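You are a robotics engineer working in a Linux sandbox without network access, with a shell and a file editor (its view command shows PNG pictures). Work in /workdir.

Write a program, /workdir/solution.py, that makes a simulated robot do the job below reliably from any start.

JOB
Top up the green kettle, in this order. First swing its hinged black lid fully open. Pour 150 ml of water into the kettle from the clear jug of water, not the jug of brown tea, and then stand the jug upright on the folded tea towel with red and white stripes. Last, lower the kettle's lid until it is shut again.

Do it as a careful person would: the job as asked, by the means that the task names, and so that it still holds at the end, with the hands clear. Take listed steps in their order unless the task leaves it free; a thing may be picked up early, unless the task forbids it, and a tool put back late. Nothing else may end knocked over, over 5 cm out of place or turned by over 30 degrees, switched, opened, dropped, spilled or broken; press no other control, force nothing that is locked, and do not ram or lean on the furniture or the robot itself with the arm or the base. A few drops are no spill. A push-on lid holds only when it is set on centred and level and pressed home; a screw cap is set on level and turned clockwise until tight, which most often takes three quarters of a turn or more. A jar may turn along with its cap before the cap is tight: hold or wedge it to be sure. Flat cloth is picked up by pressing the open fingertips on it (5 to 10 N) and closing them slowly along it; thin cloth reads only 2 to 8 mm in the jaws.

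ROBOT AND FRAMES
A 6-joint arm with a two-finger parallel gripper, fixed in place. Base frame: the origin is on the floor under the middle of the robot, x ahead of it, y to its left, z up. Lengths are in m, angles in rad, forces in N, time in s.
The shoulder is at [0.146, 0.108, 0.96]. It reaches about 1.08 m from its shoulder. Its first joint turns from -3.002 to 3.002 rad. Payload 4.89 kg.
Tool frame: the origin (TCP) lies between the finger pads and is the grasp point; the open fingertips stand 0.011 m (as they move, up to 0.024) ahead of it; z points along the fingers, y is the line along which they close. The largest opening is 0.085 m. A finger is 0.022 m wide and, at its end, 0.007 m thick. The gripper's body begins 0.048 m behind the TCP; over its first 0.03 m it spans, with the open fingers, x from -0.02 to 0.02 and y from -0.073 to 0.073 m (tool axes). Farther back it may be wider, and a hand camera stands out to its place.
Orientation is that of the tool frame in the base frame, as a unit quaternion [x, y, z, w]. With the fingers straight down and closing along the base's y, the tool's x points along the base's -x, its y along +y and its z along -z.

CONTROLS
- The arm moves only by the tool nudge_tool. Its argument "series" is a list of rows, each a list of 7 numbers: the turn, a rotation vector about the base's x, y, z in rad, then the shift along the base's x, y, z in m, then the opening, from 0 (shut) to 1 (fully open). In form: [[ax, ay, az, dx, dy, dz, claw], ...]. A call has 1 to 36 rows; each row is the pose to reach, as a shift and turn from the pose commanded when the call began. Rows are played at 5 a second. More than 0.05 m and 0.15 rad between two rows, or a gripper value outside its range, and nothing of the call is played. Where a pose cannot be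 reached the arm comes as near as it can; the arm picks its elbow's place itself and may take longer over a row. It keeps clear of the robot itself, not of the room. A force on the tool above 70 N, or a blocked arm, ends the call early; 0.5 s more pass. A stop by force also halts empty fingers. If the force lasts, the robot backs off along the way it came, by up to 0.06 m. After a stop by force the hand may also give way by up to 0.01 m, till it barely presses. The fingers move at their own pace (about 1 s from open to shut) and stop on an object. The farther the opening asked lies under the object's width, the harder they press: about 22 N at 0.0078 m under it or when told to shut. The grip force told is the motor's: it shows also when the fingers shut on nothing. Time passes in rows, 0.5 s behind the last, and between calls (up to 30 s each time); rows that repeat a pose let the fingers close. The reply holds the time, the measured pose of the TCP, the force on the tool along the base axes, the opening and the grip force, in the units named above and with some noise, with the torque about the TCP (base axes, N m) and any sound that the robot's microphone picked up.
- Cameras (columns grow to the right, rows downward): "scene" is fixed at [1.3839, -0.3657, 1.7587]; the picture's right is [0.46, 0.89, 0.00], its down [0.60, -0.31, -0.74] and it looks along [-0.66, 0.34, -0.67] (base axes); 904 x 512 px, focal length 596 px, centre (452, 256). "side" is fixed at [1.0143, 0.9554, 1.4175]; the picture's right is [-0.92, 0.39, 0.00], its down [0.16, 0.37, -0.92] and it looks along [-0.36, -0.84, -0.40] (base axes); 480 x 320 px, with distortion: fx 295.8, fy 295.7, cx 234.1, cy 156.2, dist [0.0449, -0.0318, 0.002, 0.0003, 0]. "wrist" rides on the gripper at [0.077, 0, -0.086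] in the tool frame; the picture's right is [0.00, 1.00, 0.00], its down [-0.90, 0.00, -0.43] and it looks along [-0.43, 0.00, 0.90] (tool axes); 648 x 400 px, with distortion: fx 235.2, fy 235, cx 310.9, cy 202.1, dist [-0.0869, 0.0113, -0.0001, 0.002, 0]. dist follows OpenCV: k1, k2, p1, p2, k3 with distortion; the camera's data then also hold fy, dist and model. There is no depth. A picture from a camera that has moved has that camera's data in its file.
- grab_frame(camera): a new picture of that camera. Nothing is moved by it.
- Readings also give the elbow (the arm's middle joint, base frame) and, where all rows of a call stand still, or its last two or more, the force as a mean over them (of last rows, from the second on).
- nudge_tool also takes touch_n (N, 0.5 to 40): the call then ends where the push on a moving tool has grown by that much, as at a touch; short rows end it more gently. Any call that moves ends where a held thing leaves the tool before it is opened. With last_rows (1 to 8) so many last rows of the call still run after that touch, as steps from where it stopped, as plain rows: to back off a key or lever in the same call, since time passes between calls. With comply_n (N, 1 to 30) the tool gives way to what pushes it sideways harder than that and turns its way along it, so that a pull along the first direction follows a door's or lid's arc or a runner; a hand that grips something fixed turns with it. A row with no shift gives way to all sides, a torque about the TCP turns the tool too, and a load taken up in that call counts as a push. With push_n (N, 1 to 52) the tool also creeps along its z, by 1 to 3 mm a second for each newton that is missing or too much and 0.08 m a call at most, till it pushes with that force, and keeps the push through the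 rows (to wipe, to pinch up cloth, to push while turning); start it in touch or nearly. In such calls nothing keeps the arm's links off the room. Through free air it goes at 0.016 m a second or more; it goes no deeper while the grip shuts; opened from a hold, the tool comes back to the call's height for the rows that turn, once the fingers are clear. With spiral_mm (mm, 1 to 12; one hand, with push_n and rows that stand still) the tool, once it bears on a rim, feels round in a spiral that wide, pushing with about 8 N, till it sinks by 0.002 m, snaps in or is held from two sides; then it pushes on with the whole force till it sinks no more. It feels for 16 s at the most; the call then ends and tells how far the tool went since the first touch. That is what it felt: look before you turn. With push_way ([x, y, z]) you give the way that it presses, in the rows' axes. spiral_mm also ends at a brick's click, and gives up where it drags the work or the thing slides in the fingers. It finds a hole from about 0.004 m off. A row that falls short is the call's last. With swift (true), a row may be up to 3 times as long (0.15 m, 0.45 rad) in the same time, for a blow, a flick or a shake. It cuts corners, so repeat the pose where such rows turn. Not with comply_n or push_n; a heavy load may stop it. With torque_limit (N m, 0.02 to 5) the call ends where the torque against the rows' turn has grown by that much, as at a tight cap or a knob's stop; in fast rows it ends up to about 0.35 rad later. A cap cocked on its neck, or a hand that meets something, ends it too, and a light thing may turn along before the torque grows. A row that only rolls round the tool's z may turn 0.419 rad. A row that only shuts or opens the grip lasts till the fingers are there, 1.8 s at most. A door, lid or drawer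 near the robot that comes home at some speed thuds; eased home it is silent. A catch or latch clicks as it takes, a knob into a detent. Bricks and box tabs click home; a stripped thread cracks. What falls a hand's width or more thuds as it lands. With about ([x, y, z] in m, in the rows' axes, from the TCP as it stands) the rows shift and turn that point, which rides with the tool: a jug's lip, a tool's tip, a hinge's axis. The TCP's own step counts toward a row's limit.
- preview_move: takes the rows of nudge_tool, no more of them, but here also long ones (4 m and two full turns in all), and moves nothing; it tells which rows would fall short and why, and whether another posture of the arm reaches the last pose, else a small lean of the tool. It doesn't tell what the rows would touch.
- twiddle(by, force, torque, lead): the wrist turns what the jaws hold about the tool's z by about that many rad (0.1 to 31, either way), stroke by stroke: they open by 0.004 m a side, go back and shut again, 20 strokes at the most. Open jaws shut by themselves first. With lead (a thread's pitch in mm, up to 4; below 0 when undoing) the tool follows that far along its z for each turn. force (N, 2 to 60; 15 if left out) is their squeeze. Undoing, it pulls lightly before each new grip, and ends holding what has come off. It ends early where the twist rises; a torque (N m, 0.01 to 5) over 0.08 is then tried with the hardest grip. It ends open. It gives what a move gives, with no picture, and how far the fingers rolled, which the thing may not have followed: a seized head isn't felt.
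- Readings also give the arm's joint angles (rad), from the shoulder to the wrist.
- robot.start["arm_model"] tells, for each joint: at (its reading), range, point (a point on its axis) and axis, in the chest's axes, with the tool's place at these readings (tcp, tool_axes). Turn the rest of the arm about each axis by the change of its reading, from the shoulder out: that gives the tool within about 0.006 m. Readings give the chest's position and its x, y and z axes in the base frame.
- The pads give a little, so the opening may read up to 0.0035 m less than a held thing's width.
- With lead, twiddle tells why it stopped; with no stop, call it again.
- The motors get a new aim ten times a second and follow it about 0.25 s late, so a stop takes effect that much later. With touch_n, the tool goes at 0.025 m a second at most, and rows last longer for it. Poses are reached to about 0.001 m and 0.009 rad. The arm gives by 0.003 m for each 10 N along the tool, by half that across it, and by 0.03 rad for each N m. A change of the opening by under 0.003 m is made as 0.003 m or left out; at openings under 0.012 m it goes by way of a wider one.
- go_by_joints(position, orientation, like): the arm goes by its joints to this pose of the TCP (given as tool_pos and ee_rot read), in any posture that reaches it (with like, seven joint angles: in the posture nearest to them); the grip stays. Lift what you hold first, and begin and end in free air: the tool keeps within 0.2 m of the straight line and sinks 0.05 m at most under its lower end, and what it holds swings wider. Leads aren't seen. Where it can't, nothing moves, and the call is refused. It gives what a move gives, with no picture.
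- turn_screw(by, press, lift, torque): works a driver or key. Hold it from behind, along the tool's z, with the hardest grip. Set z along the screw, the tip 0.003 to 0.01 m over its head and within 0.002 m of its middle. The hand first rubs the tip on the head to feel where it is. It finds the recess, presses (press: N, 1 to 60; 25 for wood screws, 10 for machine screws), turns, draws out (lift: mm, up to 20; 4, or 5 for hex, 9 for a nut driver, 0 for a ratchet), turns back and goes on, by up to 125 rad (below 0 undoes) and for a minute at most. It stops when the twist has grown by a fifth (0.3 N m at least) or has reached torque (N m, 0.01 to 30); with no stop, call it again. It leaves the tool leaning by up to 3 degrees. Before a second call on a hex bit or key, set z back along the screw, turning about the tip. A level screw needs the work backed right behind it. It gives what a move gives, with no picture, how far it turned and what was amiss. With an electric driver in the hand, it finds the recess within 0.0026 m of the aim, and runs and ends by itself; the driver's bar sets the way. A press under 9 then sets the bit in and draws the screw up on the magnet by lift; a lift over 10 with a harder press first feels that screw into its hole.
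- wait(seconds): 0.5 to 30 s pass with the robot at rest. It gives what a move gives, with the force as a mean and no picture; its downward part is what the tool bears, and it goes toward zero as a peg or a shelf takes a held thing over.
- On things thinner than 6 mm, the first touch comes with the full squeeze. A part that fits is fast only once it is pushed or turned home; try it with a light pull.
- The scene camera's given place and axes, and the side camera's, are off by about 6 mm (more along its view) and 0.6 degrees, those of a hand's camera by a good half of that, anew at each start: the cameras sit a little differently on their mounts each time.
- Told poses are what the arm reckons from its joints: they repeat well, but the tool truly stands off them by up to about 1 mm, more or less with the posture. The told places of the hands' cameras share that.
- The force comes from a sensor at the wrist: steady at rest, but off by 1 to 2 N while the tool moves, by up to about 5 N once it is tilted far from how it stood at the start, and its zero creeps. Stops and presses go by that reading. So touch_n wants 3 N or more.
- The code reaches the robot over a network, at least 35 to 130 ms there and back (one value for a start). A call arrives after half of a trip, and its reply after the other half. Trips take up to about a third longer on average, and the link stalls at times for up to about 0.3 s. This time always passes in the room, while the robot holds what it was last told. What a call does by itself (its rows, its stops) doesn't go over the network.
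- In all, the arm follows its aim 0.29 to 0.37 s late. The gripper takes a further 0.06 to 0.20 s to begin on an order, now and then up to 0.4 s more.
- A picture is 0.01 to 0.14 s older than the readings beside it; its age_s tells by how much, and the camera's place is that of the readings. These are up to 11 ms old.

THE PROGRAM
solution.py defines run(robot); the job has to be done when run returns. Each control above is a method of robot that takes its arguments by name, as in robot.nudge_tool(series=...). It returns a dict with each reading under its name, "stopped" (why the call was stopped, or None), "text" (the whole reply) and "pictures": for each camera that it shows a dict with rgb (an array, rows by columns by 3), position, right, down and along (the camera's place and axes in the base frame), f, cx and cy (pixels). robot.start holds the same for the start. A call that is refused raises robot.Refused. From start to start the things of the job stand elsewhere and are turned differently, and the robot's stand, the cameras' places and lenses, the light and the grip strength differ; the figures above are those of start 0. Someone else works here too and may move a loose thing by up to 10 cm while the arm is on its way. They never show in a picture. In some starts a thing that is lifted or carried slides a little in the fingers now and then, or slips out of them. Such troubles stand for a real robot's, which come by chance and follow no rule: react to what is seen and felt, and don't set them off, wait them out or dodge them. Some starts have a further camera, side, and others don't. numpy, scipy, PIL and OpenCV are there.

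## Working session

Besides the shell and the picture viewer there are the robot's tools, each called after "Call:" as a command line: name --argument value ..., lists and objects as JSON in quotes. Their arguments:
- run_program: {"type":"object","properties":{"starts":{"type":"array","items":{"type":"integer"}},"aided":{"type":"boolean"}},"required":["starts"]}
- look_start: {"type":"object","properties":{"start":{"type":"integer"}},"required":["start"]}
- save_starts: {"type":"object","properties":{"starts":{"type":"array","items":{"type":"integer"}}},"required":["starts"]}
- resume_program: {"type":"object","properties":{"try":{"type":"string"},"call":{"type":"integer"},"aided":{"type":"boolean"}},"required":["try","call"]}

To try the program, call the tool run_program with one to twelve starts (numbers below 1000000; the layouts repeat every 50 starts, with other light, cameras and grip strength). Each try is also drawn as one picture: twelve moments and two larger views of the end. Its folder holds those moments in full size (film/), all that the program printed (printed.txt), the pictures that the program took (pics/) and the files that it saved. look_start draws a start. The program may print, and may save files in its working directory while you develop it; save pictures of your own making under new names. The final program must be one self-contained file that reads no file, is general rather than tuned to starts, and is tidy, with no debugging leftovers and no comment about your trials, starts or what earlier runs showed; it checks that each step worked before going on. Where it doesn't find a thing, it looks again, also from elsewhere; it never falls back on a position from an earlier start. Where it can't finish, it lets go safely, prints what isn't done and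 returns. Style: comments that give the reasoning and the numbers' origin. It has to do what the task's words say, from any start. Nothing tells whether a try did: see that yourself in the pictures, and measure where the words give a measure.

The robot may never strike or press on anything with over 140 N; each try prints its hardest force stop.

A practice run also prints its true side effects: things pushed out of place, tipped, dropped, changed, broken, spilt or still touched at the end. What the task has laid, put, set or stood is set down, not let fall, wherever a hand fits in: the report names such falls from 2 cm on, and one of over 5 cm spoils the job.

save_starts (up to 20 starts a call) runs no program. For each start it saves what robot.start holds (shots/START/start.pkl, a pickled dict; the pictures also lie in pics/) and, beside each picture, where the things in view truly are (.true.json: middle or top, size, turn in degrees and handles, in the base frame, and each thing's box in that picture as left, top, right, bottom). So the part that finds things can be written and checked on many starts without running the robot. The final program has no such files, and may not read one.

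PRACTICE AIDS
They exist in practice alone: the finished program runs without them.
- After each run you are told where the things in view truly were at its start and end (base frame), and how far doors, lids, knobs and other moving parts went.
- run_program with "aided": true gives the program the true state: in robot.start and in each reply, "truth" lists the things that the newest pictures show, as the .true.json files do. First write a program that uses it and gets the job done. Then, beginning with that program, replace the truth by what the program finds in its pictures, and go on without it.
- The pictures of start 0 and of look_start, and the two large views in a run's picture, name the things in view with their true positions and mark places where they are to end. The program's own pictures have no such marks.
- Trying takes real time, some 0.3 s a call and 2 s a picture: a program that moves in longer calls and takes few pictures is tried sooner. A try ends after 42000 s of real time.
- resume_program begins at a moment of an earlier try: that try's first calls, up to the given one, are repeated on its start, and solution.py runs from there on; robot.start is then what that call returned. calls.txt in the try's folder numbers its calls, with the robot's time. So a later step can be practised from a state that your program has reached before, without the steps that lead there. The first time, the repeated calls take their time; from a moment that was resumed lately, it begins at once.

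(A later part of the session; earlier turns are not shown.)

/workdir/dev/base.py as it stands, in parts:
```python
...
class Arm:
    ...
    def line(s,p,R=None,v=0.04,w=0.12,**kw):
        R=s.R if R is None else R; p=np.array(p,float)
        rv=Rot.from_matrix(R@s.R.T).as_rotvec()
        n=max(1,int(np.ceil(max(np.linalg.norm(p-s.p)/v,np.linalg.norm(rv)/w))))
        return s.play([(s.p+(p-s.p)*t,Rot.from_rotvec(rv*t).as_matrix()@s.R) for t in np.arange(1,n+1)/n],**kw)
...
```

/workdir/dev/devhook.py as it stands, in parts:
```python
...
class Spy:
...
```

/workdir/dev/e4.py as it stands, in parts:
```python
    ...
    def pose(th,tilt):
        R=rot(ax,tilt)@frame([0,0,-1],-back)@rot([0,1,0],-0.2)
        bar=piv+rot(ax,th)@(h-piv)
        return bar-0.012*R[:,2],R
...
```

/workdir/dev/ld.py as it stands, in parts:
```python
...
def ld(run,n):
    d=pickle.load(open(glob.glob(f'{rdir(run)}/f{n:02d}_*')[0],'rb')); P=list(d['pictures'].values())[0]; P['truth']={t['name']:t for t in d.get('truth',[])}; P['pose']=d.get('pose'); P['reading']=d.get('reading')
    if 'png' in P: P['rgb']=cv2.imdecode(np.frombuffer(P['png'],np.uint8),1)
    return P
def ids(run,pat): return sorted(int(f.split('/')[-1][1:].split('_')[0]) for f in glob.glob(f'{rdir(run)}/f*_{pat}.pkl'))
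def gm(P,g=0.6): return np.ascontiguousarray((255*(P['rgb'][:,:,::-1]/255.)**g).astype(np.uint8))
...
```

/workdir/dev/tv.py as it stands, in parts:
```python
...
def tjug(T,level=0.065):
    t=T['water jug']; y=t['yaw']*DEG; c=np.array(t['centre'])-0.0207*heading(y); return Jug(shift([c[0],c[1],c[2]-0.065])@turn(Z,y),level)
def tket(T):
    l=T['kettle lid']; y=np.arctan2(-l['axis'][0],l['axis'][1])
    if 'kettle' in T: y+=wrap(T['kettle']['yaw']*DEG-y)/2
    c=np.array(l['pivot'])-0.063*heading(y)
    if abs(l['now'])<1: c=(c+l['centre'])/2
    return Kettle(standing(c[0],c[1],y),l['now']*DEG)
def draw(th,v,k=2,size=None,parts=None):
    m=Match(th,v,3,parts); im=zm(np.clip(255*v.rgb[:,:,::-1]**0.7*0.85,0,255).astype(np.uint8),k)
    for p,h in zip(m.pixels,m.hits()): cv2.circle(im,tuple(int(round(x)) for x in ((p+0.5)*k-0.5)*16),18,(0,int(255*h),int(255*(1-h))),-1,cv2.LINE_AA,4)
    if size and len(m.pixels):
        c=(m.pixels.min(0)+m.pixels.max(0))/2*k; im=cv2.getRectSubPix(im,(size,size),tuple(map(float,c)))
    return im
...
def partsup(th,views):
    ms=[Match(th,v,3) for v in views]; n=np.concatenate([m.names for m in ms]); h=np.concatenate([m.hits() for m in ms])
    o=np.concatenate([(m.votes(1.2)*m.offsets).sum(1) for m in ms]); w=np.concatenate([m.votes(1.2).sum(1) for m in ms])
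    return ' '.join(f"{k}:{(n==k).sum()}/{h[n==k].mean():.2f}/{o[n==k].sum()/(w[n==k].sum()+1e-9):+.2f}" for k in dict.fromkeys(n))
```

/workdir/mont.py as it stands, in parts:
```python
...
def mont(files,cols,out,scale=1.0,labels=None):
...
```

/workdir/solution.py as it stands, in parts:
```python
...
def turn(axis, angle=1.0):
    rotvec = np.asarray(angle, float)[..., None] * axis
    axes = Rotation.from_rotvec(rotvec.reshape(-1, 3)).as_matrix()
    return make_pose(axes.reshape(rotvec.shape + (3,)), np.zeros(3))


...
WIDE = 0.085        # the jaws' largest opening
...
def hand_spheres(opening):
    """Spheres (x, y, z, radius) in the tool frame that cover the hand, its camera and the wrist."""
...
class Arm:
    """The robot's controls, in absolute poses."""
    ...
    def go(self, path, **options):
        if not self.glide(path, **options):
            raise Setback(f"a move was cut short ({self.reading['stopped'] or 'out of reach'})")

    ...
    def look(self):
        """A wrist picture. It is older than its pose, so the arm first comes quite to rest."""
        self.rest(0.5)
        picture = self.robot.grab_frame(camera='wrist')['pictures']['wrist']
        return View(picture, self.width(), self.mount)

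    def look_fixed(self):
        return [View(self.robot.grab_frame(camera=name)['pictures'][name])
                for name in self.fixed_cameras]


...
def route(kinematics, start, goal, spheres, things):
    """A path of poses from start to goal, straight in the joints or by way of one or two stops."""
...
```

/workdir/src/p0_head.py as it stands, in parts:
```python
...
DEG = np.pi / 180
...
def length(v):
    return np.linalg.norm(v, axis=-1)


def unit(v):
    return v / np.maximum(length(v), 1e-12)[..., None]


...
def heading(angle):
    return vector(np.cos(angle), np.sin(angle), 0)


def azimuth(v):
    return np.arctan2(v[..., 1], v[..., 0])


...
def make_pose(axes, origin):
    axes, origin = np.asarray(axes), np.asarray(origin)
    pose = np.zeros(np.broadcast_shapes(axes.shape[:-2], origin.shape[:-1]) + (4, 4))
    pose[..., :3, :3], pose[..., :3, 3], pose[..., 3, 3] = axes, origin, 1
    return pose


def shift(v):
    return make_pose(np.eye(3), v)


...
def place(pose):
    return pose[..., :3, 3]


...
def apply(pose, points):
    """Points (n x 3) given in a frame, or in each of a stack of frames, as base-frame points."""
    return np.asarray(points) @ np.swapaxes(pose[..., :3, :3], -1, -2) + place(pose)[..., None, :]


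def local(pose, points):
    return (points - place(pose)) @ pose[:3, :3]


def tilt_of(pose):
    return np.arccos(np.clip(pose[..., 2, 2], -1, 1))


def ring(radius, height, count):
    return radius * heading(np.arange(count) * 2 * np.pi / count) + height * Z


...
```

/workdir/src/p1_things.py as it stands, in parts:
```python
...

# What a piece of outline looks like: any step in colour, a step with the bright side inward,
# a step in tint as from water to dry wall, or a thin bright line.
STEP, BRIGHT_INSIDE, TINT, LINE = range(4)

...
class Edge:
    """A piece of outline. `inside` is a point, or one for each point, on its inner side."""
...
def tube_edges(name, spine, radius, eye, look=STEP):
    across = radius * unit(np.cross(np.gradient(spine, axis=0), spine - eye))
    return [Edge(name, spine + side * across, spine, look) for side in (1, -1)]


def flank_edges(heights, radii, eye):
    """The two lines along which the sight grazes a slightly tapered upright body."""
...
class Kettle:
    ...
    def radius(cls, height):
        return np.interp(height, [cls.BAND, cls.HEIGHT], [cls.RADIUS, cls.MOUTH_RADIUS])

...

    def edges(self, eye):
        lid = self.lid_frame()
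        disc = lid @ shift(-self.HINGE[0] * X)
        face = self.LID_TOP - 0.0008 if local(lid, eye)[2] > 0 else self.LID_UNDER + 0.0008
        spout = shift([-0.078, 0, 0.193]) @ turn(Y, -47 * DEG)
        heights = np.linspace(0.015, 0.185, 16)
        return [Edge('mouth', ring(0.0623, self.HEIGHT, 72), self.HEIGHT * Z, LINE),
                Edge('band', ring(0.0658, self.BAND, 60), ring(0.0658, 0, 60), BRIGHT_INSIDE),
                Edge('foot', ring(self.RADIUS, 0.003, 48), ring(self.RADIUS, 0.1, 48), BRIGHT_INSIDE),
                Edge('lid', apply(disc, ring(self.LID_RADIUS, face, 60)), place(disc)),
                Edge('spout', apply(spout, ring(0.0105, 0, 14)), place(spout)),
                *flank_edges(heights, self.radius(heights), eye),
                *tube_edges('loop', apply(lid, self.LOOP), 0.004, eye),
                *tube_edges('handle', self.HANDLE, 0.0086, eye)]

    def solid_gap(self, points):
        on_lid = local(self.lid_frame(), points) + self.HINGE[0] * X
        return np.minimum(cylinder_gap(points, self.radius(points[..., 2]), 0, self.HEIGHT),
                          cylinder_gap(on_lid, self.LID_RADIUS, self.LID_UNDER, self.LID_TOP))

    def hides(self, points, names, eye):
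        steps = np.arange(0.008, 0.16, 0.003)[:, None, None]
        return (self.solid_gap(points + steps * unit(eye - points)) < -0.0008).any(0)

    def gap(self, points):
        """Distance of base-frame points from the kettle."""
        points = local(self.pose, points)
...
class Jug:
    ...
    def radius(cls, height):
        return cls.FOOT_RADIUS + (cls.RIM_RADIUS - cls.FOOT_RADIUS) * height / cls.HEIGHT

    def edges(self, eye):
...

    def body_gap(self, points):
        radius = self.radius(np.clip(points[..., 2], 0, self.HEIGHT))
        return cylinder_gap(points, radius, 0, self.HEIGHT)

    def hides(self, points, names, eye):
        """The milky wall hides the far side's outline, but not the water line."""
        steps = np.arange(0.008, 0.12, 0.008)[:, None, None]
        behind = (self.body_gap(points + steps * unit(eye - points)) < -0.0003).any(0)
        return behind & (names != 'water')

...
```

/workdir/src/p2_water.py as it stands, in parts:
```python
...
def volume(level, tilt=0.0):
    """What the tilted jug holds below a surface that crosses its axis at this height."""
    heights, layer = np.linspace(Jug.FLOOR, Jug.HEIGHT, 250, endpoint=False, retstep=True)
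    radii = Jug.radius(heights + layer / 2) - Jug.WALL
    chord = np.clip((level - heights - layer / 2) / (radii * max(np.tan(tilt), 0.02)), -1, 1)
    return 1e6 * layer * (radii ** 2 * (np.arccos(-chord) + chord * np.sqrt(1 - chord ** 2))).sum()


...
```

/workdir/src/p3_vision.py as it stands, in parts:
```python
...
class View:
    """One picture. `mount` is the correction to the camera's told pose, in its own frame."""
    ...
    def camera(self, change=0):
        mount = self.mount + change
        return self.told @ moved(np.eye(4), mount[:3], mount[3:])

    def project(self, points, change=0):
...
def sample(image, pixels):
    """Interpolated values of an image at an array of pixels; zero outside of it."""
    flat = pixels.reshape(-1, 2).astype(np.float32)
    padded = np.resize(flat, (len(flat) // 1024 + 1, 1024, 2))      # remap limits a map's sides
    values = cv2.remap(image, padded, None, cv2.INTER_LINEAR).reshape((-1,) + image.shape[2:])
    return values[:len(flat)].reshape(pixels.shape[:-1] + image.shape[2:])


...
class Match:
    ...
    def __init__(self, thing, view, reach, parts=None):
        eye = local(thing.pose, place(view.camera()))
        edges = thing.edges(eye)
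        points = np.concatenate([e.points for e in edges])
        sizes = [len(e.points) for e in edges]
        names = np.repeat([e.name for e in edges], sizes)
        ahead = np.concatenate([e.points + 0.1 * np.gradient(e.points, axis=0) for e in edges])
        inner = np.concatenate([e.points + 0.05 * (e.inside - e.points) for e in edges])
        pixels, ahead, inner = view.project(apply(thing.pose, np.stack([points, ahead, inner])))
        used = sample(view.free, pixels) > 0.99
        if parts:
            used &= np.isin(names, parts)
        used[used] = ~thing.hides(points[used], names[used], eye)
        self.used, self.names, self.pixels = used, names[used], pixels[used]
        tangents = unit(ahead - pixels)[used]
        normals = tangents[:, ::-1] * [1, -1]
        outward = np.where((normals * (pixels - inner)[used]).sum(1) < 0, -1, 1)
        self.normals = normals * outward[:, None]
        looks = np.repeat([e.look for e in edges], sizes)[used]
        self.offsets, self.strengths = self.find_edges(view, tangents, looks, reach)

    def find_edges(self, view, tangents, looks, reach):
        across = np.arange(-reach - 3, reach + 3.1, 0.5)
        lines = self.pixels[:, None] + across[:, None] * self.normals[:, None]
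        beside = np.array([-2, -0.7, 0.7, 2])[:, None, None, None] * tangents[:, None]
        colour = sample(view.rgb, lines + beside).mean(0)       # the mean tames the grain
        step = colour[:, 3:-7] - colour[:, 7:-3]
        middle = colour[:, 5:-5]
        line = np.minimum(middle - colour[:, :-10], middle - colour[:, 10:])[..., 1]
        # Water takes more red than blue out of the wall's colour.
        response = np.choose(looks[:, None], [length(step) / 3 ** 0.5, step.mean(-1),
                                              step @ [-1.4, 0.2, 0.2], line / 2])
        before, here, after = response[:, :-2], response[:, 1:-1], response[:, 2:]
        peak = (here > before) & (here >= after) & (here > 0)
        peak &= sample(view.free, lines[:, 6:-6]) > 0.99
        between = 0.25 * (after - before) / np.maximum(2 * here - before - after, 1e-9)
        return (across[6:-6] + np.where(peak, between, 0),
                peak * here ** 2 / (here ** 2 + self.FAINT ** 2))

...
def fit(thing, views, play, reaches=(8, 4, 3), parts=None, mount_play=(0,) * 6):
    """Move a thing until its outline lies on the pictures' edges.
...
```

View /workdir/v/a.png

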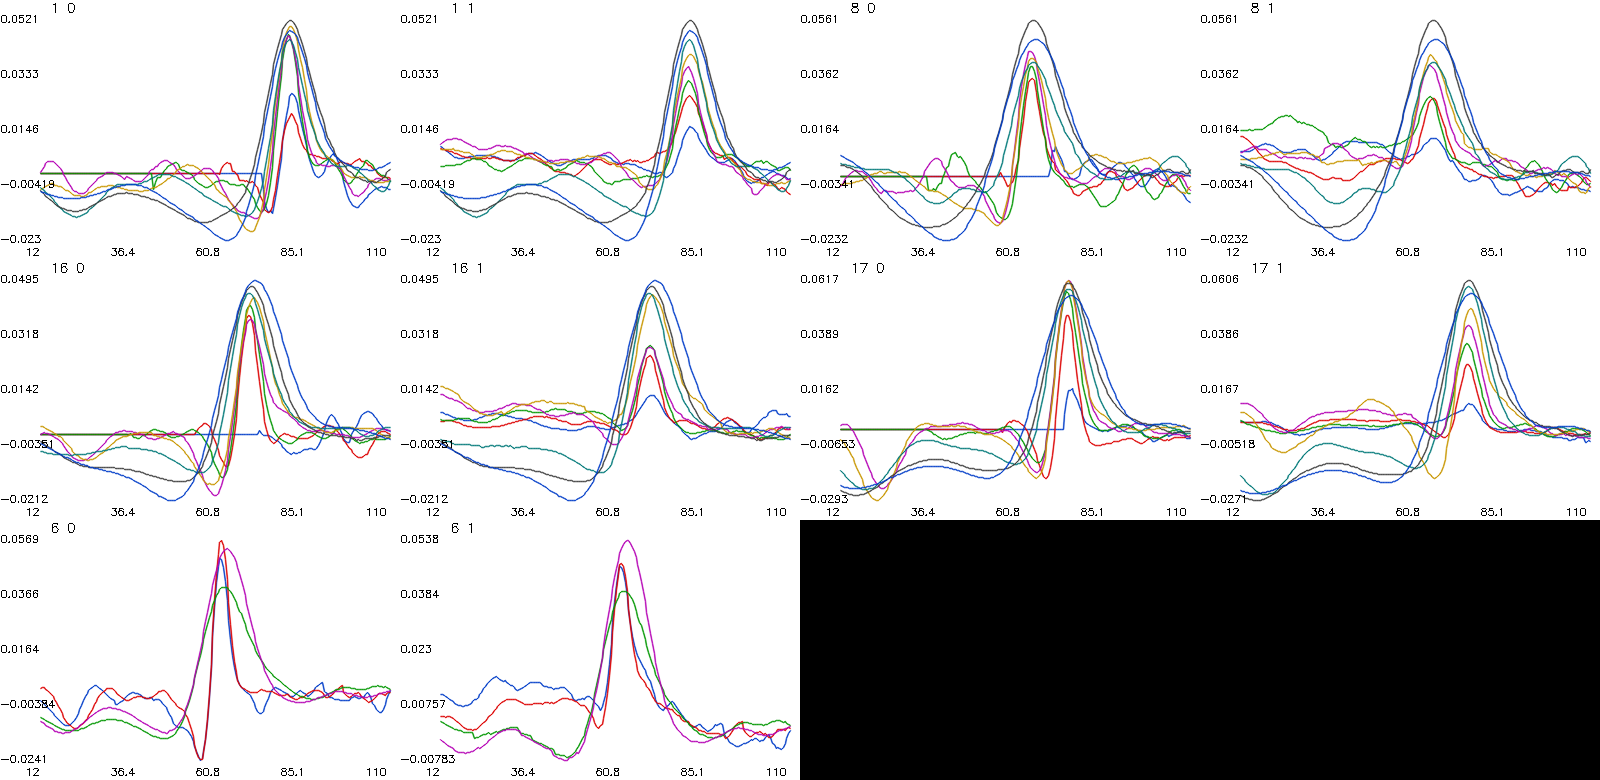

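```bash
cd /workdir && python - <<'E'
s=open('src/p1_things.py').read()
a=s.index("    def edges(self, eye):\n        # The water line"); b=s.index("    def body_gap")
s=s[:a]+'''    def edges(self, eye):
        heights = np.linspace(0.008, 0.122, 16)
        return [Edge('rim', ring(self.RIM_RADIUS, self.HEIGHT, 80), self.HEIGHT * Z, BRIGHT_INSIDE),
                Edge('inner rim', ring(0.0487, self.HEIGHT, 60), ring(0.06, self.HEIGHT, 60),
                     BRIGHT_INSIDE),
                Edge('foot', ring(self.FOOT_RADIUS, 0.0005, 48), ring(self.FOOT_RADIUS, 0.1, 48)),
                *flank_edges(heights, self.radius(heights), eye),
                *tube_edges('handle', self.HANDLE, 0.0051, eye, BRIGHT_INSIDE)]

    def water_lines(self, levels):
        """Where level surfaces that cross the axis at these heights meet the tapered wall."""
        around, up, levels = ring(1, 0, 90), self.pose[2, :3], levels[:, None, None]
        rise = -(around @ up)[:, None] / up[2]
        taper = (self.RIM_RADIUS - self.FOOT_RADIUS) / self.HEIGHT
        reach = (self.radius(levels) - self.WALL) / (1 - taper * rise)
        return reach * (around + rise * Z) + levels * Z

'''+s[b:]
s=s.replace('''    def hides(self, points, names, eye):
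        """The milky wall hides the far side's outline, but not the water line."""
        steps = np.arange(0.008, 0.12, 0.008)[:, None, None]
        behind = (self.body_gap(points + steps * unit(eye - points)) < -0.0003).any(0)
        return behind & (names != 'water')
''','''    def hides(self, points, eye):
        """The milky wall hides the far side's outline."""
        steps = np.arange(0.008, 0.12, 0.008)[:, None, None]
        return (self.body_gap(points + steps * unit(eye - points)) < -0.0003).any(0)
''').replace("def hides(self, points, names, eye)","def hides(self, points, eye)")
s=s.replace("a step with the bright side inward,\n# a step in tint as from water to dry wall, or a thin bright line.\nSTEP, BRIGHT_INSIDE, TINT, LINE = range(4)","a step with the bright side inward,\n# or a thin bright line.\nSTEP, BRIGHT_INSIDE, LINE = range(3)")
open('src/p1_things.py','w').write(s)
s=open('src/p3_vision.py').read()
s=s.replace("thing.hides(points[used], names[used], eye)","thing.hides(points[used], eye)")
s=s.replace("""        # Water takes more red than blue out of the wall's colour.
        response = np.choose(looks[:, None], [length(step) / 3 ** 0.5, step.mean(-1),
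                                              step @ [-1.4, 0.2, 0.2], line / 2])
""","""        response = np.choose(looks[:, None], [length(step) / 3 ** 0.5, step.mean(-1), line / 2])
""")
s+='''def water_level(jug, view):
    """The water's height on the jug's axis, from the line on the far wall, or None if none shows.

    Under the room's warm and cool lights, 1.6 log(red / green) + log(blue / green) is the same all
    over the dry wall. The water's slight green lowers it by 0.04 to 0.08.
    """
    tint = np.log(view.rgb + 0.02) @ np.float32([1.6, -2.6, 1])
    levels = np.arange(0.008, 0.12, 0.0004)
    lines, eye = jug.water_lines(levels), local(jug.pose, place(view.camera()))
    in_mouth = lines + (eye - lines) * ((Jug.HEIGHT - lines) / (eye - lines))[..., 2:]
    pixels = view.project(apply(jug.pose, lines))
    tangents = unit(np.roll(pixels, 1, axis=1) - np.roll(pixels, -1, axis=1))
    probes = (pixels + np.array([-3, -2, -1, 1, 2, 3])[:, None, None, None, None]
              * tangents[..., ::-1] * [1, -1] + np.array([-1, 1])[:, None, None, None] * tangents)
    seen = ((length(in_mouth[..., :2]) < Jug.RIM_RADIUS - 0.007)
            & (sample(view.free, probes).min((0, 1)) > 0.99))
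    tints = sample(tint, probes).mean(1)
    steps = np.clip(tints[3:].mean(0) - tints[:3].mean(0), -0.1, 0.1)
    score = (steps * seen).sum(1) / (seen.sum(1) + 8)
    if score.max() < 0.015:
        return None
    weights = np.maximum(score - 0.6 * score.max(), 0) * (abs(levels - levels[score.argmax()]) < 0.008)
    return np.average(levels, weights=weights)


'''
open('src/p3_vision.py','w').write(s)
E
cd dev; cat > w3.py <<'E'
from tv import *
Pm,R=pickle.load(open('ba.pkl','rb')); mt=R[6][3]
ims=[]
for run,i in ((7,5),(7,8),(7,25),(8,1),(8,11),(10,1),(10,5),(10,6),(10,2)):
    P=ld(run,i); v=View(P,.0065,mt)
    cam=shift([0.077,0,-0.086])@make_pose(np.array([[0,1,0],[-.9,0,-.4359],[-.4359,0,.9]]).T,np.zeros(3))
    if (run,i)==(7,5):
        v0=View(ld(7,3),.03,mt); rel=np.linalg.inv(v0.told)@R[6][1]
    j=fit(Jug(v.told@rel),[v],[.005]*3+[.06]*3+[0],reaches=(14,10,6,4,3,3)); rel=np.linalg.inv(v.told)@j.pose
    l=water_level(j,v); print(run,i,f'tilt {tilt_of(j.pose)/DEG:.1f}',l,l and volume(l,tilt_of(j.pose)),partsup(j,[v]))
    im=draw(j,v,2)
    if l:
        for p in v.project(apply(j.pose,j.water_lines(np.array([l]))[0])): cv2.circle(im,tuple(int(x) for x in (p+.5)*2),1,(255,0,0),-1)
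    ims.append(im[100:700,200:760])
mont(ims,3,'../v/a.png')
E
python w3.py; cat ../runs/010_start6/printed.txt | head -40; cat e6.py
```

```text
7 5 tilt 2.3 0.06251741606692171 326.540236456607 rim:44/0.89/-0.06 inner rim:28/0.91/-0.02 foot:16/0.91/-0.15 flank:32/0.82/+0.02 handle:56/0.80/-0.21
7 8 tilt 2.2 0.06257440131338729 326.87682695133566 rim:44/0.89/-0.15 inner rim:28/0.48/-0.35 foot:16/0.87/-0.13 flank:32/0.76/+0.01 handle:56/0.82/-0.24
7 25 tilt 2.2 0.028273948235914826 127.7744822158978 rim:44/0.94/-0.16 inner rim:28/0.48/-0.31 foot:17/0.92/-0.09 flank:32/0.80/-0.13 handle:56/0.78/-0.27
8 1 tilt 4.0 0.06260176157235325 327.0934522061728 rim:46/0.87/-0.23 inner rim:29/0.47/-0.35 foot:15/0.92/-0.20 flank:32/0.80/+0.05 handle:56/0.85/-0.20
8 11 tilt 3.6 0.03174621389242856 146.95235717429347 rim:46/0.86/-0.19 inner rim:29/0.46/-0.23 foot:16/0.88/-0.15 flank:32/0.78/-0.09 handle:56/0.84/-0.21
10 1 tilt 0.7 0.06211033159884804 324.0649317251016 rim:46/0.89/-0.19 inner rim:29/0.57/-0.29 foot:15/0.92/-0.15 flank:32/0.77/+0.02 handle:56/0.84/-0.21
10 5 tilt 0.7 0.04540670730271472 224.47216955861592 rim:46/0.92/-0.13 inner rim:29/0.56/-0.21 foot:16/0.88/-0.06 flank:32/0.78/-0.09 handle:56/0.83/-0.22
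10 6 tilt 0.8 0.04596371738067452 227.70082457223836 rim:46/0.92/-0.13 inner rim:29/0.56/-0.20 foot:16/0.86/-0.11 flank:32/0.76/-0.06 handle:56/0.83/-0.23
10 2 tilt 50.0 0.05681909889365142 305.1531685370295 rim:47/0.68/-0.12 inner rim:30/0.31/-0.47 foot:15/0.88/+0.06 flank:32/0.78/-0.21 handle:56/0.88/-0.12
{'name': 'water jug', 'centre': [0.64, -0.088, 1.136], 'size': [0.146, 0.099, 0.13], 'yaw': 122.0, 'tilt': 1, 'foot_top_z': [1.07, 1.202]}
done t 94.9 err [-0.4 -0.5  0.3] [ 0.0005 -0.0021 -0.0006] F [1.3, -2.0, -5.1] T [0.23, 0.13, 0.27] w 0.0065 26.4
p0 t 102.1 err [-0.3 -0.   0.8] [ 0.0041 -0.0033  0.0001] F [0.73, 0.38, -2.85] T [0.07, -0.02, 0.0] w 0.0065 26.8
{'name': 'water jug', 'centre': [0.64, -0.088, 1.137], 'size': [0.146, 0.099, 0.13], 'yaw': 122.0, 'tilt': 1, 'foot_top_z': [1.071, 1.203]}
def run(robot):
    A=Arm(robot); A.claw=0; T=A.truth
    K=np.array([0.739,-0.26,1.07])
    g=np.array([0.048,0,0.122]); G=frame([-0.07,0,-1],np.array([1.,0,0]))
    def tool(o,RJ): return o+RJ@g,RJ@G
    lipj=np.array([-0.0495,0,0.13]); az=-np.pi/2-0.75
    def pour(t):
        RJ=rot(UP,az+np.pi)@rot([0,1,0],-np.radians(t))
        lip=K+OFF*hd(az)+np.interp(t,[0,20,40],[0.17,0.09,0])*hd(2.3); lip[2]=1.065+np.interp(t,[0,20,40,50,55,60,70,80],[0.145,0.14,0.11,0.075,0.062,0.052,0.036,0.02])
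        return tool(lip-RJ@lipj,RJ)
    A.line(*pour(0),v=0.01); A.wait(2); A.pic('wrist','p0'); print(A.truth['water jug'])
    A.play([pour(x) for x in np.linspace(0,50,25)[1:]]); A.pic('wrist','p50')
    A.play([pour(x) for x in PROF]); A.show('done'); A.pic('wrist','p50'); pass
    A.play([pour(x) for x in np.linspace(50,30,6)[1:]]); A.pic('wrist','p30'); A.play([pour(x) for x in np.linspace(30,0,11)[1:]]); A.pic('wrist','p0')
    A.wait(2); A.show('p0'); A.pic('wrist','p0'); print(A.truth['water jug'])
PROF=[55,61,66,68,68,68,68,61,54,50]
OFF=0.012
```

View /workdir/v/a.png

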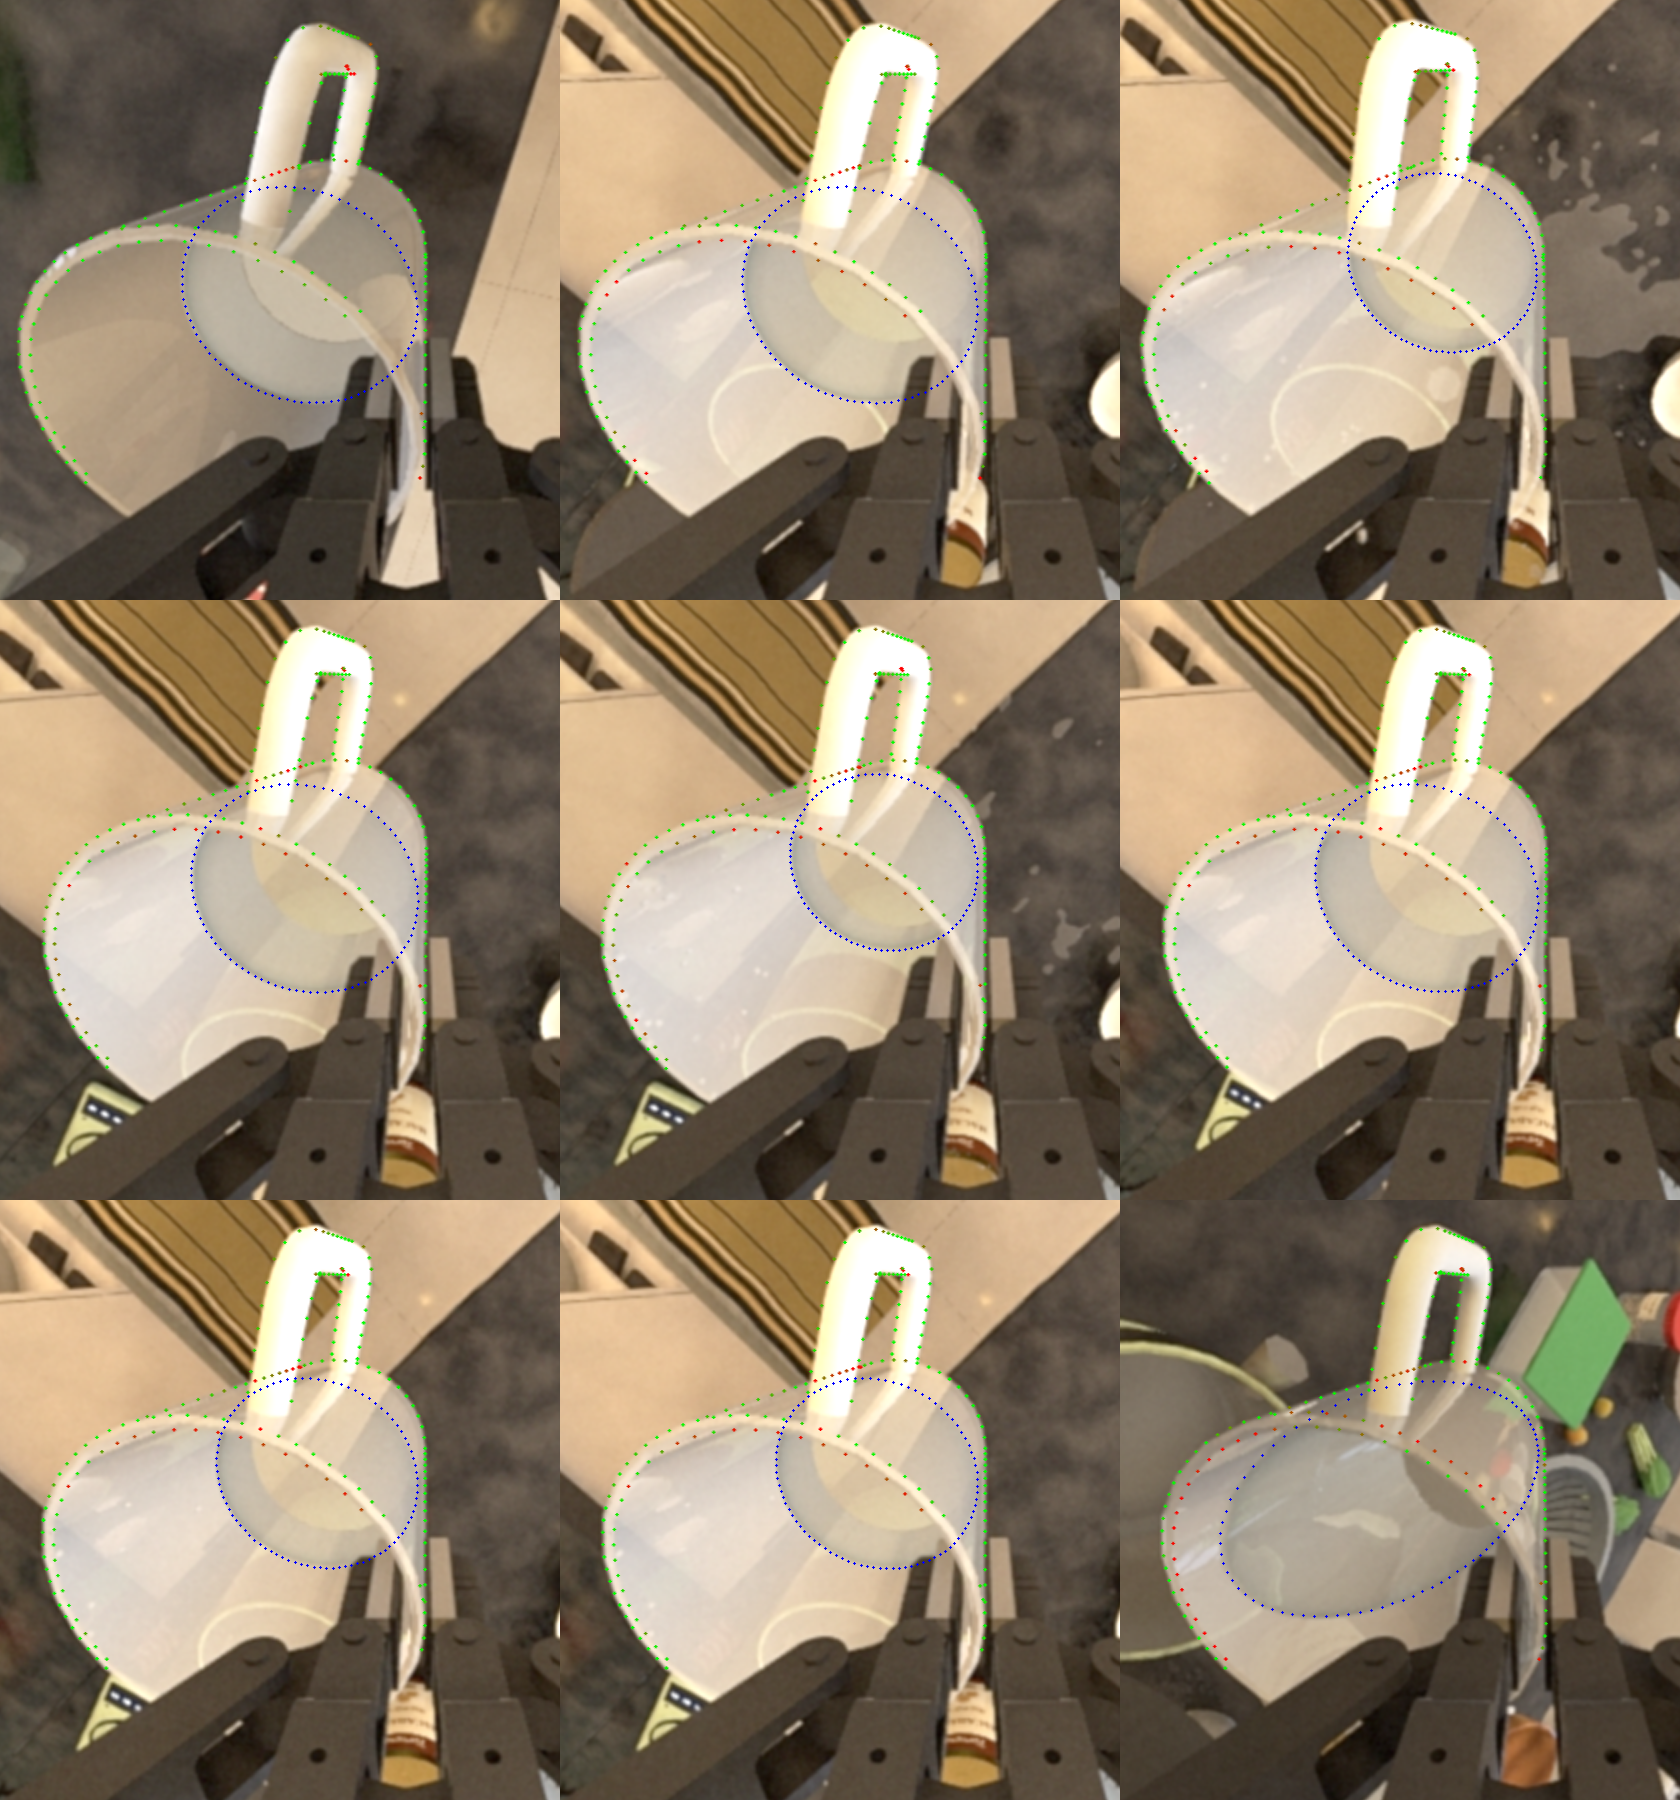

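```bash
cd /workdir && cat > dev/c2.py <<'E'
def run(robot):
    robot=Spy(robot); arm=Arm(robot); K=arm.kinematics
    H=hand_spheres(WIDE); robot.tag='over'
    for y in (0.25,-0.12):
        cam=shift([0.47,y,1.35])@turn(Z,np.pi/2)@turn(X,np.pi-50*DEG)
        arm.go(route(K,arm.pose,cam@np.linalg.inv(arm.camera),H,[])); arm.look()
    arm.look_fixed()
E
cat src/p*.py dev/devhook.py dev/c2.py > solution.py && python -c "import solution"
```

```text
(no output)
```

Call:
run_program --starts '[50,52,53,54,55,57,59,60,61,62,63,64]' --aided true

```text
start 50: the program ran to its end; ended at 8 s after 8 calls; force stops 0; side effects: none; picture: runs/013_start50/film.png
truly, at the start (base frame, m): kettle lid middle [0.805, -0.376, 1.071], turned to -0.0 degrees (shut 0.0, open 95.0); water jug middle [0.88, 0.2, 0.935], turned -38.0 degrees; kettle middle [0.788, -0.355, 0.967], turned 129.0 degrees; folded tea towel middle [0.814, 0.425, 0.878], turned 149.0 degrees
truly, at the end (base frame, m): kettle lid middle [0.805, -0.376, 1.071], turned to -0.0 degrees (shut 0.0, open 95.0); water jug middle [0.88, 0.2, 0.935], turned -38.0 degrees; kettle middle [0.788, -0.355, 0.967], turned 129.0 degrees; folded tea towel middle [0.814, 0.425, 0.878], turned 149.0 degrees
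truly, parts that move: kettle lid turns from 0 (shut) to 95 (open) degrees: -0 at the start, -0 to -0 on the way, -0 at the end

start 52: the program ran to its end; ended at 10 s after 8 calls; force stops 0; side effects: none; picture: runs/013_start52/film.png
truly, at the start (base frame, m): kettle lid middle [0.877, -0.025, 1.071], turned to -0.0 degrees (shut 0.0, open 95.0); water jug middle [0.898, 0.161, 0.935], turned 19.0 degrees; kettle middle [0.85, -0.025, 0.967], turned -179.0 degrees; folded tea towel middle [0.891, 0.365, 0.878], turned 19.0 degrees
truly, at the end (base frame, m): kettle lid middle [0.877, -0.025, 1.071], turned to -0.0 degrees (shut 0.0, open 95.0); water jug middle [0.898, 0.161, 0.935], turned 19.0 degrees; kettle middle [0.85, -0.025, 0.967], turned -179.0 degrees; folded tea towel middle [0.891, 0.365, 0.878], turned 19.0 degrees
truly, parts that move: kettle lid turns from 0 (shut) to 95 (open) degrees: -0 at the start, -0 to -0 on the way, -0 at the end

start 53: the program ran to its end; ended at 10 s after 8 calls; force stops 0; side effects: none; picture: runs/013_start53/film.png
truly, at the start (base frame, m): kettle lid middle [0.73, -0.209, 1.071], turned to -0.0 degrees (shut 0.0, open 95.0); water jug middle [0.813, 0.135, 0.935], turned -90.0 degrees; kettle middle [0.725, -0.236, 0.967], turned -101.0 degrees; folded tea towel middle [0.759, 0.546, 0.878], turned 39.0 degrees
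truly, at the end (base frame, m): kettle lid middle [0.73, -0.209, 1.071], turned to -0.0 degrees (shut 0.0, open 95.0); water jug middle [0.813, 0.135, 0.935], turned -90.0 degrees; kettle middle [0.725, -0.236, 0.967], turned -101.0 degrees; folded tea towel middle [0.759, 0.546, 0.878], turned 39.0 degrees
truly, parts that move: kettle lid turns from 0 (shut) to 95 (open) degrees: -0 at the start, -0 to -0 on the way, -0 at the end

start 54: the program ran to its end; ended at 8 s after 8 calls; force stops 0; side effects: none; picture: runs/013_start54/film.png
truly, at the start (base frame, m): kettle lid middle [0.756, -0.174, 1.071], turned to -0.0 degrees (shut 0.0, open 95.0); water jug middle [0.726, 0.084, 0.935], turned -154.0 degrees; kettle middle [0.732, -0.16, 0.967], turned 150.0 degrees; folded tea towel middle [0.807, 0.449, 0.878], turned 147.0 degrees
truly, at the end (base frame, m): kettle lid middle [0.756, -0.174, 1.071], turned to -0.0 degrees (shut 0.0, open 95.0); water jug middle [0.726, 0.084, 0.935], turned -154.0 degrees; kettle middle [0.732, -0.16, 0.967], turned 150.0 degrees; folded tea towel middle [0.807, 0.449, 0.878], turned 147.0 degrees
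truly, parts that move: kettle lid turns from 0 (shut) to 95 (open) degrees: -0 at the start, -0 to -0 on the way, -0 at the end

start 55: the program ran to its end; ended at 8 s after 8 calls; force stops 0; side effects: none; picture: runs/013_start55/film.png
truly, at the start (base frame, m): kettle lid middle [0.713, -0.142, 1.071], turned to -0.0 degrees (shut 0.0, open 95.0); water jug middle [0.822, 0.083, 0.935], turned 59.0 degrees; kettle middle [0.738, -0.152, 0.967], turned -22.0 degrees; folded tea towel middle [0.823, 0.486, 0.878], turned 170.0 degrees
truly, at the end (base frame, m): kettle lid middle [0.713, -0.142, 1.071], turned to -0.0 degrees (shut 0.0, open 95.0); water jug middle [0.822, 0.083, 0.935], turned 59.0 degrees; kettle middle [0.738, -0.152, 0.967], turned -22.0 degrees; folded tea towel middle [0.823, 0.486, 0.878], turned 170.0 degrees
truly, parts that move: kettle lid turns from 0 (shut) to 95 (open) degrees: -0 at the start, -0 to -0 on the way, -0 at the end

start 57: the program ran to its end; ended at 9 s after 8 calls; force stops 0; side effects: none; picture: runs/013_start57/film.png
truly, at the start (base frame, m): kettle lid middle [0.66, -0.276, 1.071], turned to -0.0 degrees (shut 0.0, open 95.0); water jug middle [0.654, -0.045, 0.935], turned 99.0 degrees; kettle middle [0.681, -0.259, 0.967], turned 39.0 degrees; folded tea towel middle [0.854, 0.3, 0.878], turned -160.0 degrees
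truly, at the end (base frame, m): kettle lid middle [0.66, -0.276, 1.071], turned to -0.0 degrees (shut 0.0, open 95.0); water jug middle [0.654, -0.045, 0.935], turned 99.0 degrees; kettle middle [0.681, -0.259, 0.967], turned 39.0 degrees; folded tea towel middle [0.854, 0.3, 0.878], turned -160.0 degrees
truly, parts that move: kettle lid turns from 0 (shut) to 95 (open) degrees: -0 at the start, -0 to -0 on the way, -0 at the end

start 59: the program ran to its end; ended at 10 s after 8 calls; force stops 0; side effects: none; picture: runs/013_start59/film.png
truly, at the start (base frame, m): kettle lid middle [0.683, -0.297, 1.071], turned to -0.0 degrees (shut 0.0, open 95.0); water jug middle [0.792, 0.218, 0.935], turned -167.0 degrees; kettle middle [0.686, -0.324, 0.967], turned -83.0 degrees; folded tea towel middle [0.764, 0.472, 0.878], turned -148.0 degrees
truly, at the end (base frame, m): kettle lid middle [0.683, -0.297, 1.071], turned to -0.0 degrees (shut 0.0, open 95.0); water jug middle [0.792, 0.218, 0.935], turned -167.0 degrees; kettle middle [0.686, -0.324, 0.967], turned -83.0 degrees; folded tea towel middle [0.764, 0.472, 0.878], turned -148.0 degrees
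truly, parts that move: kettle lid turns from 0 (shut) to 95 (open) degrees: -0 at the start, -0 to -0 on the way, -0 at the end

start 60: the program ran to its end; ended at 9 s after 8 calls; force stops 0; side effects: none; picture: runs/013_start60/film.png
truly, at the start (base frame, m): kettle lid middle [0.767, -0.264, 1.071], turned to -0.0 degrees (shut 0.0, open 95.0); water jug middle [0.695, -0.002, 0.935], turned -78.0 degrees; kettle middle [0.771, -0.237, 0.967], turned 82.0 degrees; folded tea towel middle [0.762, 0.214, 0.878], turned -48.0 degrees
truly, at the end (base frame, m): kettle lid middle [0.767, -0.264, 1.071], turned to -0.0 degrees (shut 0.0, open 95.0); water jug middle [0.695, -0.002, 0.935], turned -78.0 degrees; kettle middle [0.771, -0.237, 0.967], turned 82.0 degrees; folded tea towel middle [0.762, 0.214, 0.878], turned -48.0 degrees
truly, parts that move: kettle lid turns from 0 (shut) to 95 (open) degrees: -0 at the start, -0 to -0 on the way, -0 at the end

start 61: the program ran to its end; ended at 11 s after 8 calls; force stops 0; side effects: none; picture: runs/013_start61/film.png
truly, at the start (base frame, m): kettle lid middle [0.736, -0.3, 1.071], turned to -0.0 degrees (shut 0.0, open 95.0); water jug middle [0.79, -0.022, 0.935], turned -164.0 degrees; kettle middle [0.744, -0.326, 0.967], turned -72.0 degrees; folded tea towel middle [0.767, 0.526, 0.878], turned -16.0 degrees
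truly, at the end (base frame, m): kettle lid middle [0.736, -0.3, 1.071], turned to -0.0 degrees (shut 0.0, open 95.0); water jug middle [0.79, -0.022, 0.935], turned -164.0 degrees; kettle middle [0.744, -0.326, 0.967], turned -72.0 degrees; folded tea towel middle [0.767, 0.526, 0.878], turned -16.0 degrees
truly, parts that move: kettle lid turns from 0 (shut) to 95 (open) degrees: -0 at the start, -0 to -0 on the way, -0 at the end

start 62: the program ran to its end; ended at 10 s after 8 calls; force stops 0; side effects: none; picture: runs/013_start62/film.png
truly, at the start (base frame, m): kettle lid middle [0.644, -0.313, 1.071], turned to -0.0 degrees (shut 0.0, open 95.0); water jug middle [0.739, -0.042, 0.935], turned -60.0 degrees; kettle middle [0.671, -0.309, 0.967], turned 8.0 degrees; folded tea towel middle [0.784, 0.31, 0.878], turned 51.0 degrees
truly, at the end (base frame, m): kettle lid middle [0.644, -0.313, 1.071], turned to -0.0 degrees (shut 0.0, open 95.0); water jug middle [0.739, -0.042, 0.935], turned -60.0 degrees; kettle middle [0.671, -0.309, 0.967], turned 8.0 degrees; folded tea towel middle [0.784, 0.31, 0.878], turned 51.0 degrees
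truly, parts that move: kettle lid turns from 0 (shut) to 95 (open) degrees: -0 at the start, -0 to -0 on the way, -0 at the end

start 63: the program ran to its end; ended at 10 s after 8 calls; force stops 0; side effects: none; picture: runs/013_start63/film.png
truly, at the start (base frame, m): kettle lid middle [0.708, -0.332, 1.071], turned to -0.0 degrees (shut 0.0, open 95.0); water jug middle [0.686, 0.109, 0.935], turned 87.0 degrees; kettle middle [0.681, -0.336, 0.967], turned -172.0 degrees; folded tea towel middle [0.714, 0.323, 0.878], turned -71.0 degrees
truly, at the end (base frame, m): kettle lid middle [0.708, -0.332, 1.071], turned to -0.0 degrees (shut 0.0, open 95.0); water jug middle [0.686, 0.109, 0.935], turned 87.0 degrees; kettle middle [0.681, -0.336, 0.967], turned -172.0 degrees; folded tea towel middle [0.714, 0.323, 0.878], turned -71.0 degrees
truly, parts that move: kettle lid turns from 0 (shut) to 95 (open) degrees: -0 at the start, -0 to -0 on the way, -0 at the end

start 64: the program ran to its end; ended at 8 s after 8 calls; force stops 0; side effects: none; picture: runs/013_start64/film.png
truly, at the start (base frame, m): kettle lid middle [0.77, -0.256, 1.071], turned to -0.0 degrees (shut 0.0, open 95.0); water jug middle [0.807, -0.088, 0.935], turned 138.0 degrees; kettle middle [0.769, -0.283, 0.967], turned -91.0 degrees; folded tea towel middle [0.745, 0.276, 0.878], turned 110.0 degrees
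truly, at the end (base frame, m): kettle lid middle [0.77, -0.256, 1.071], turned to -0.0 degrees (shut 0.0, open 95.0); water jug middle [0.807, -0.088, 0.935], turned 138.0 degrees; kettle middle [0.769, -0.283, 0.967], turned -91.0 degrees; folded tea towel middle [0.745, 0.276, 0.878], turned 110.0 degrees
truly, parts that move: kettle lid turns from 0 (shut) to 95 (open) degrees: -0 at the start, -0 to -0 on the way, -0 at the end
```

```bash
cd /workdir/dev && cat > f1.py <<'E'
from tv import *
ims=[]
for st in (50,52,53,54,55,57,59,60,61,62,63,64):
    r=(13,st); P=ld(r,2); v=View(P,.085); T=ld(r,3)['truth']; k=tket(T); j=tjug(T)
    o=[]
    for i in ids(r,'*'):
        w=View(ld(r,i),.085 if i<3 else None); L=np.log(cv2.GaussianBlur(w.rgb,(0,0),1.2)+.02); tint=L@np.float32([-1.6,2.6,-1]); lum=w.rgb.mean(2); m=np.median(tint[lum>.4]); eye=place(w.camera())
        pk=w.project(place(k.pose)+.066*heading(azimuth(eye-place(k.pose)))+.07*Z); pj=w.project(place(j.pose)+.07*Z)
        o.append(f'cast {m:+.2f} k {sample(tint,pk)-m:.2f}/{sample(lum,pk):.2f} j {sample(tint,pj)-m:+.2f}/{sample(lum,pj):.2f}/{sample(L[...,0]-L[...,2],pj)-np.median((L[...,0]-L[...,2])[lum>.4]):+.2f}')
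    print(st,' | '.join(o)); ims.append(gm(P,.8)[:300])
mont(ims,3,'../v/a.png',.9)
E
python f1.py
```

```text
50 cast -0.01 k 0.40/0.41 j +0.05/0.60/-0.02 | cast +0.00 k 0.43/0.43 j +0.05/0.56/-0.25 | cast +0.06 k 0.46/0.66 j +0.07/0.64/-0.13 | cast +0.02 k 0.38/0.57 j -0.05/0.66/-0.24
52 cast -0.06 k 0.43/0.51 j +0.05/0.66/-0.03 | cast -0.05 k 0.48/0.33 j +0.04/0.59/-0.21 | cast -0.02 k 0.10/0.83 j +0.02/0.67/-0.33 | cast +0.01 k 0.43/0.56 j +0.05/0.74/-0.32
53 cast +0.01 k 0.47/0.51 j +0.04/0.74/-0.06 | cast +0.02 k 0.46/0.52 j +0.06/0.54/-0.17 | cast -0.02 k 0.43/0.62 j +0.04/0.57/-0.13 | cast -0.03 k 0.41/0.64 j +0.02/0.76/-0.19
54 cast -0.01 k 0.39/0.56 j +0.03/0.76/-0.03 | cast -0.00 k 0.41/0.49 j +0.03/0.63/-0.06 | cast +0.03 k 0.36/0.96 j +0.04/0.79/-0.32 | cast +0.01 k 0.30/0.45 j +0.04/0.90/-0.36
55 cast -0.03 k 0.42/0.52 j +0.03/0.64/+0.02 | cast -0.02 k 0.39/0.53 j +0.01/0.56/-0.12 | cast -0.04 k 0.45/0.65 j +0.03/0.74/-0.34 | cast -0.05 k 0.48/0.30 j +0.08/0.46/-0.12
57 cast -0.03 k 0.41/0.62 j +0.03/0.74/-0.01 | cast -0.01 k 0.37/0.64 j +0.02/0.67/-0.06 | cast -0.05 k 0.40/0.69 j -0.02/0.83/-0.45 | cast -0.06 k -0.00/0.88 j -0.03/0.83/-0.19
59 cast -0.07 k 0.41/0.49 j +0.04/0.57/+0.02 | cast -0.05 k 0.40/0.46 j +0.03/0.55/-0.11 | cast -0.02 k 0.48/0.75 j +0.05/0.62/-0.12 | cast +0.01 k 0.44/0.70 j -0.01/0.86/-0.25
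60 cast +0.01 k 0.42/0.47 j +0.03/0.58/-0.02 | cast +0.01 k 0.44/0.38 j +0.04/0.55/-0.07 | cast +0.02 k 0.39/0.42 j +0.01/0.49/-0.08 | cast +0.04 k 0.45/0.23 j -0.02/0.41/+0.03
61 cast -0.03 k 0.39/0.63 j +0.02/0.82/-0.07 | cast -0.02 k 0.41/0.67 j +0.04/0.80/-0.05 | cast +0.02 k 0.39/0.66 j +0.02/0.72/-0.24 | cast -0.01 k 0.35/0.51 j -0.04/0.60/-0.24
62 cast -0.05 k 0.42/0.54 j +0.01/0.71/-0.08 | cast -0.03 k 0.37/0.59 j +0.01/0.55/-0.10 | cast -0.06 k 0.48/0.79 j +0.03/0.77/-0.23 | cast +0.01 k 0.41/0.39 j -0.01/0.52/-0.06
63 cast +0.06 k 0.43/0.55 j +0.02/0.52/-0.02 | cast +0.06 k 0.39/0.50 j +0.00/0.55/-0.07 | cast +0.05 k 0.51/0.77 j +0.06/0.62/-0.13 | cast +0.10 k 0.46/0.65 j -0.02/1.09/-0.19
64 cast -0.09 k 0.42/0.51 j +0.05/0.96/-0.13 | cast -0.07 k 0.43/0.50 j +0.01/0.65/-0.05 | cast -0.06 k 0.46/0.74 j +0.01/0.57/-0.15 | cast -0.10 k 0.45/0.56 j +0.04/0.79/-0.30
```

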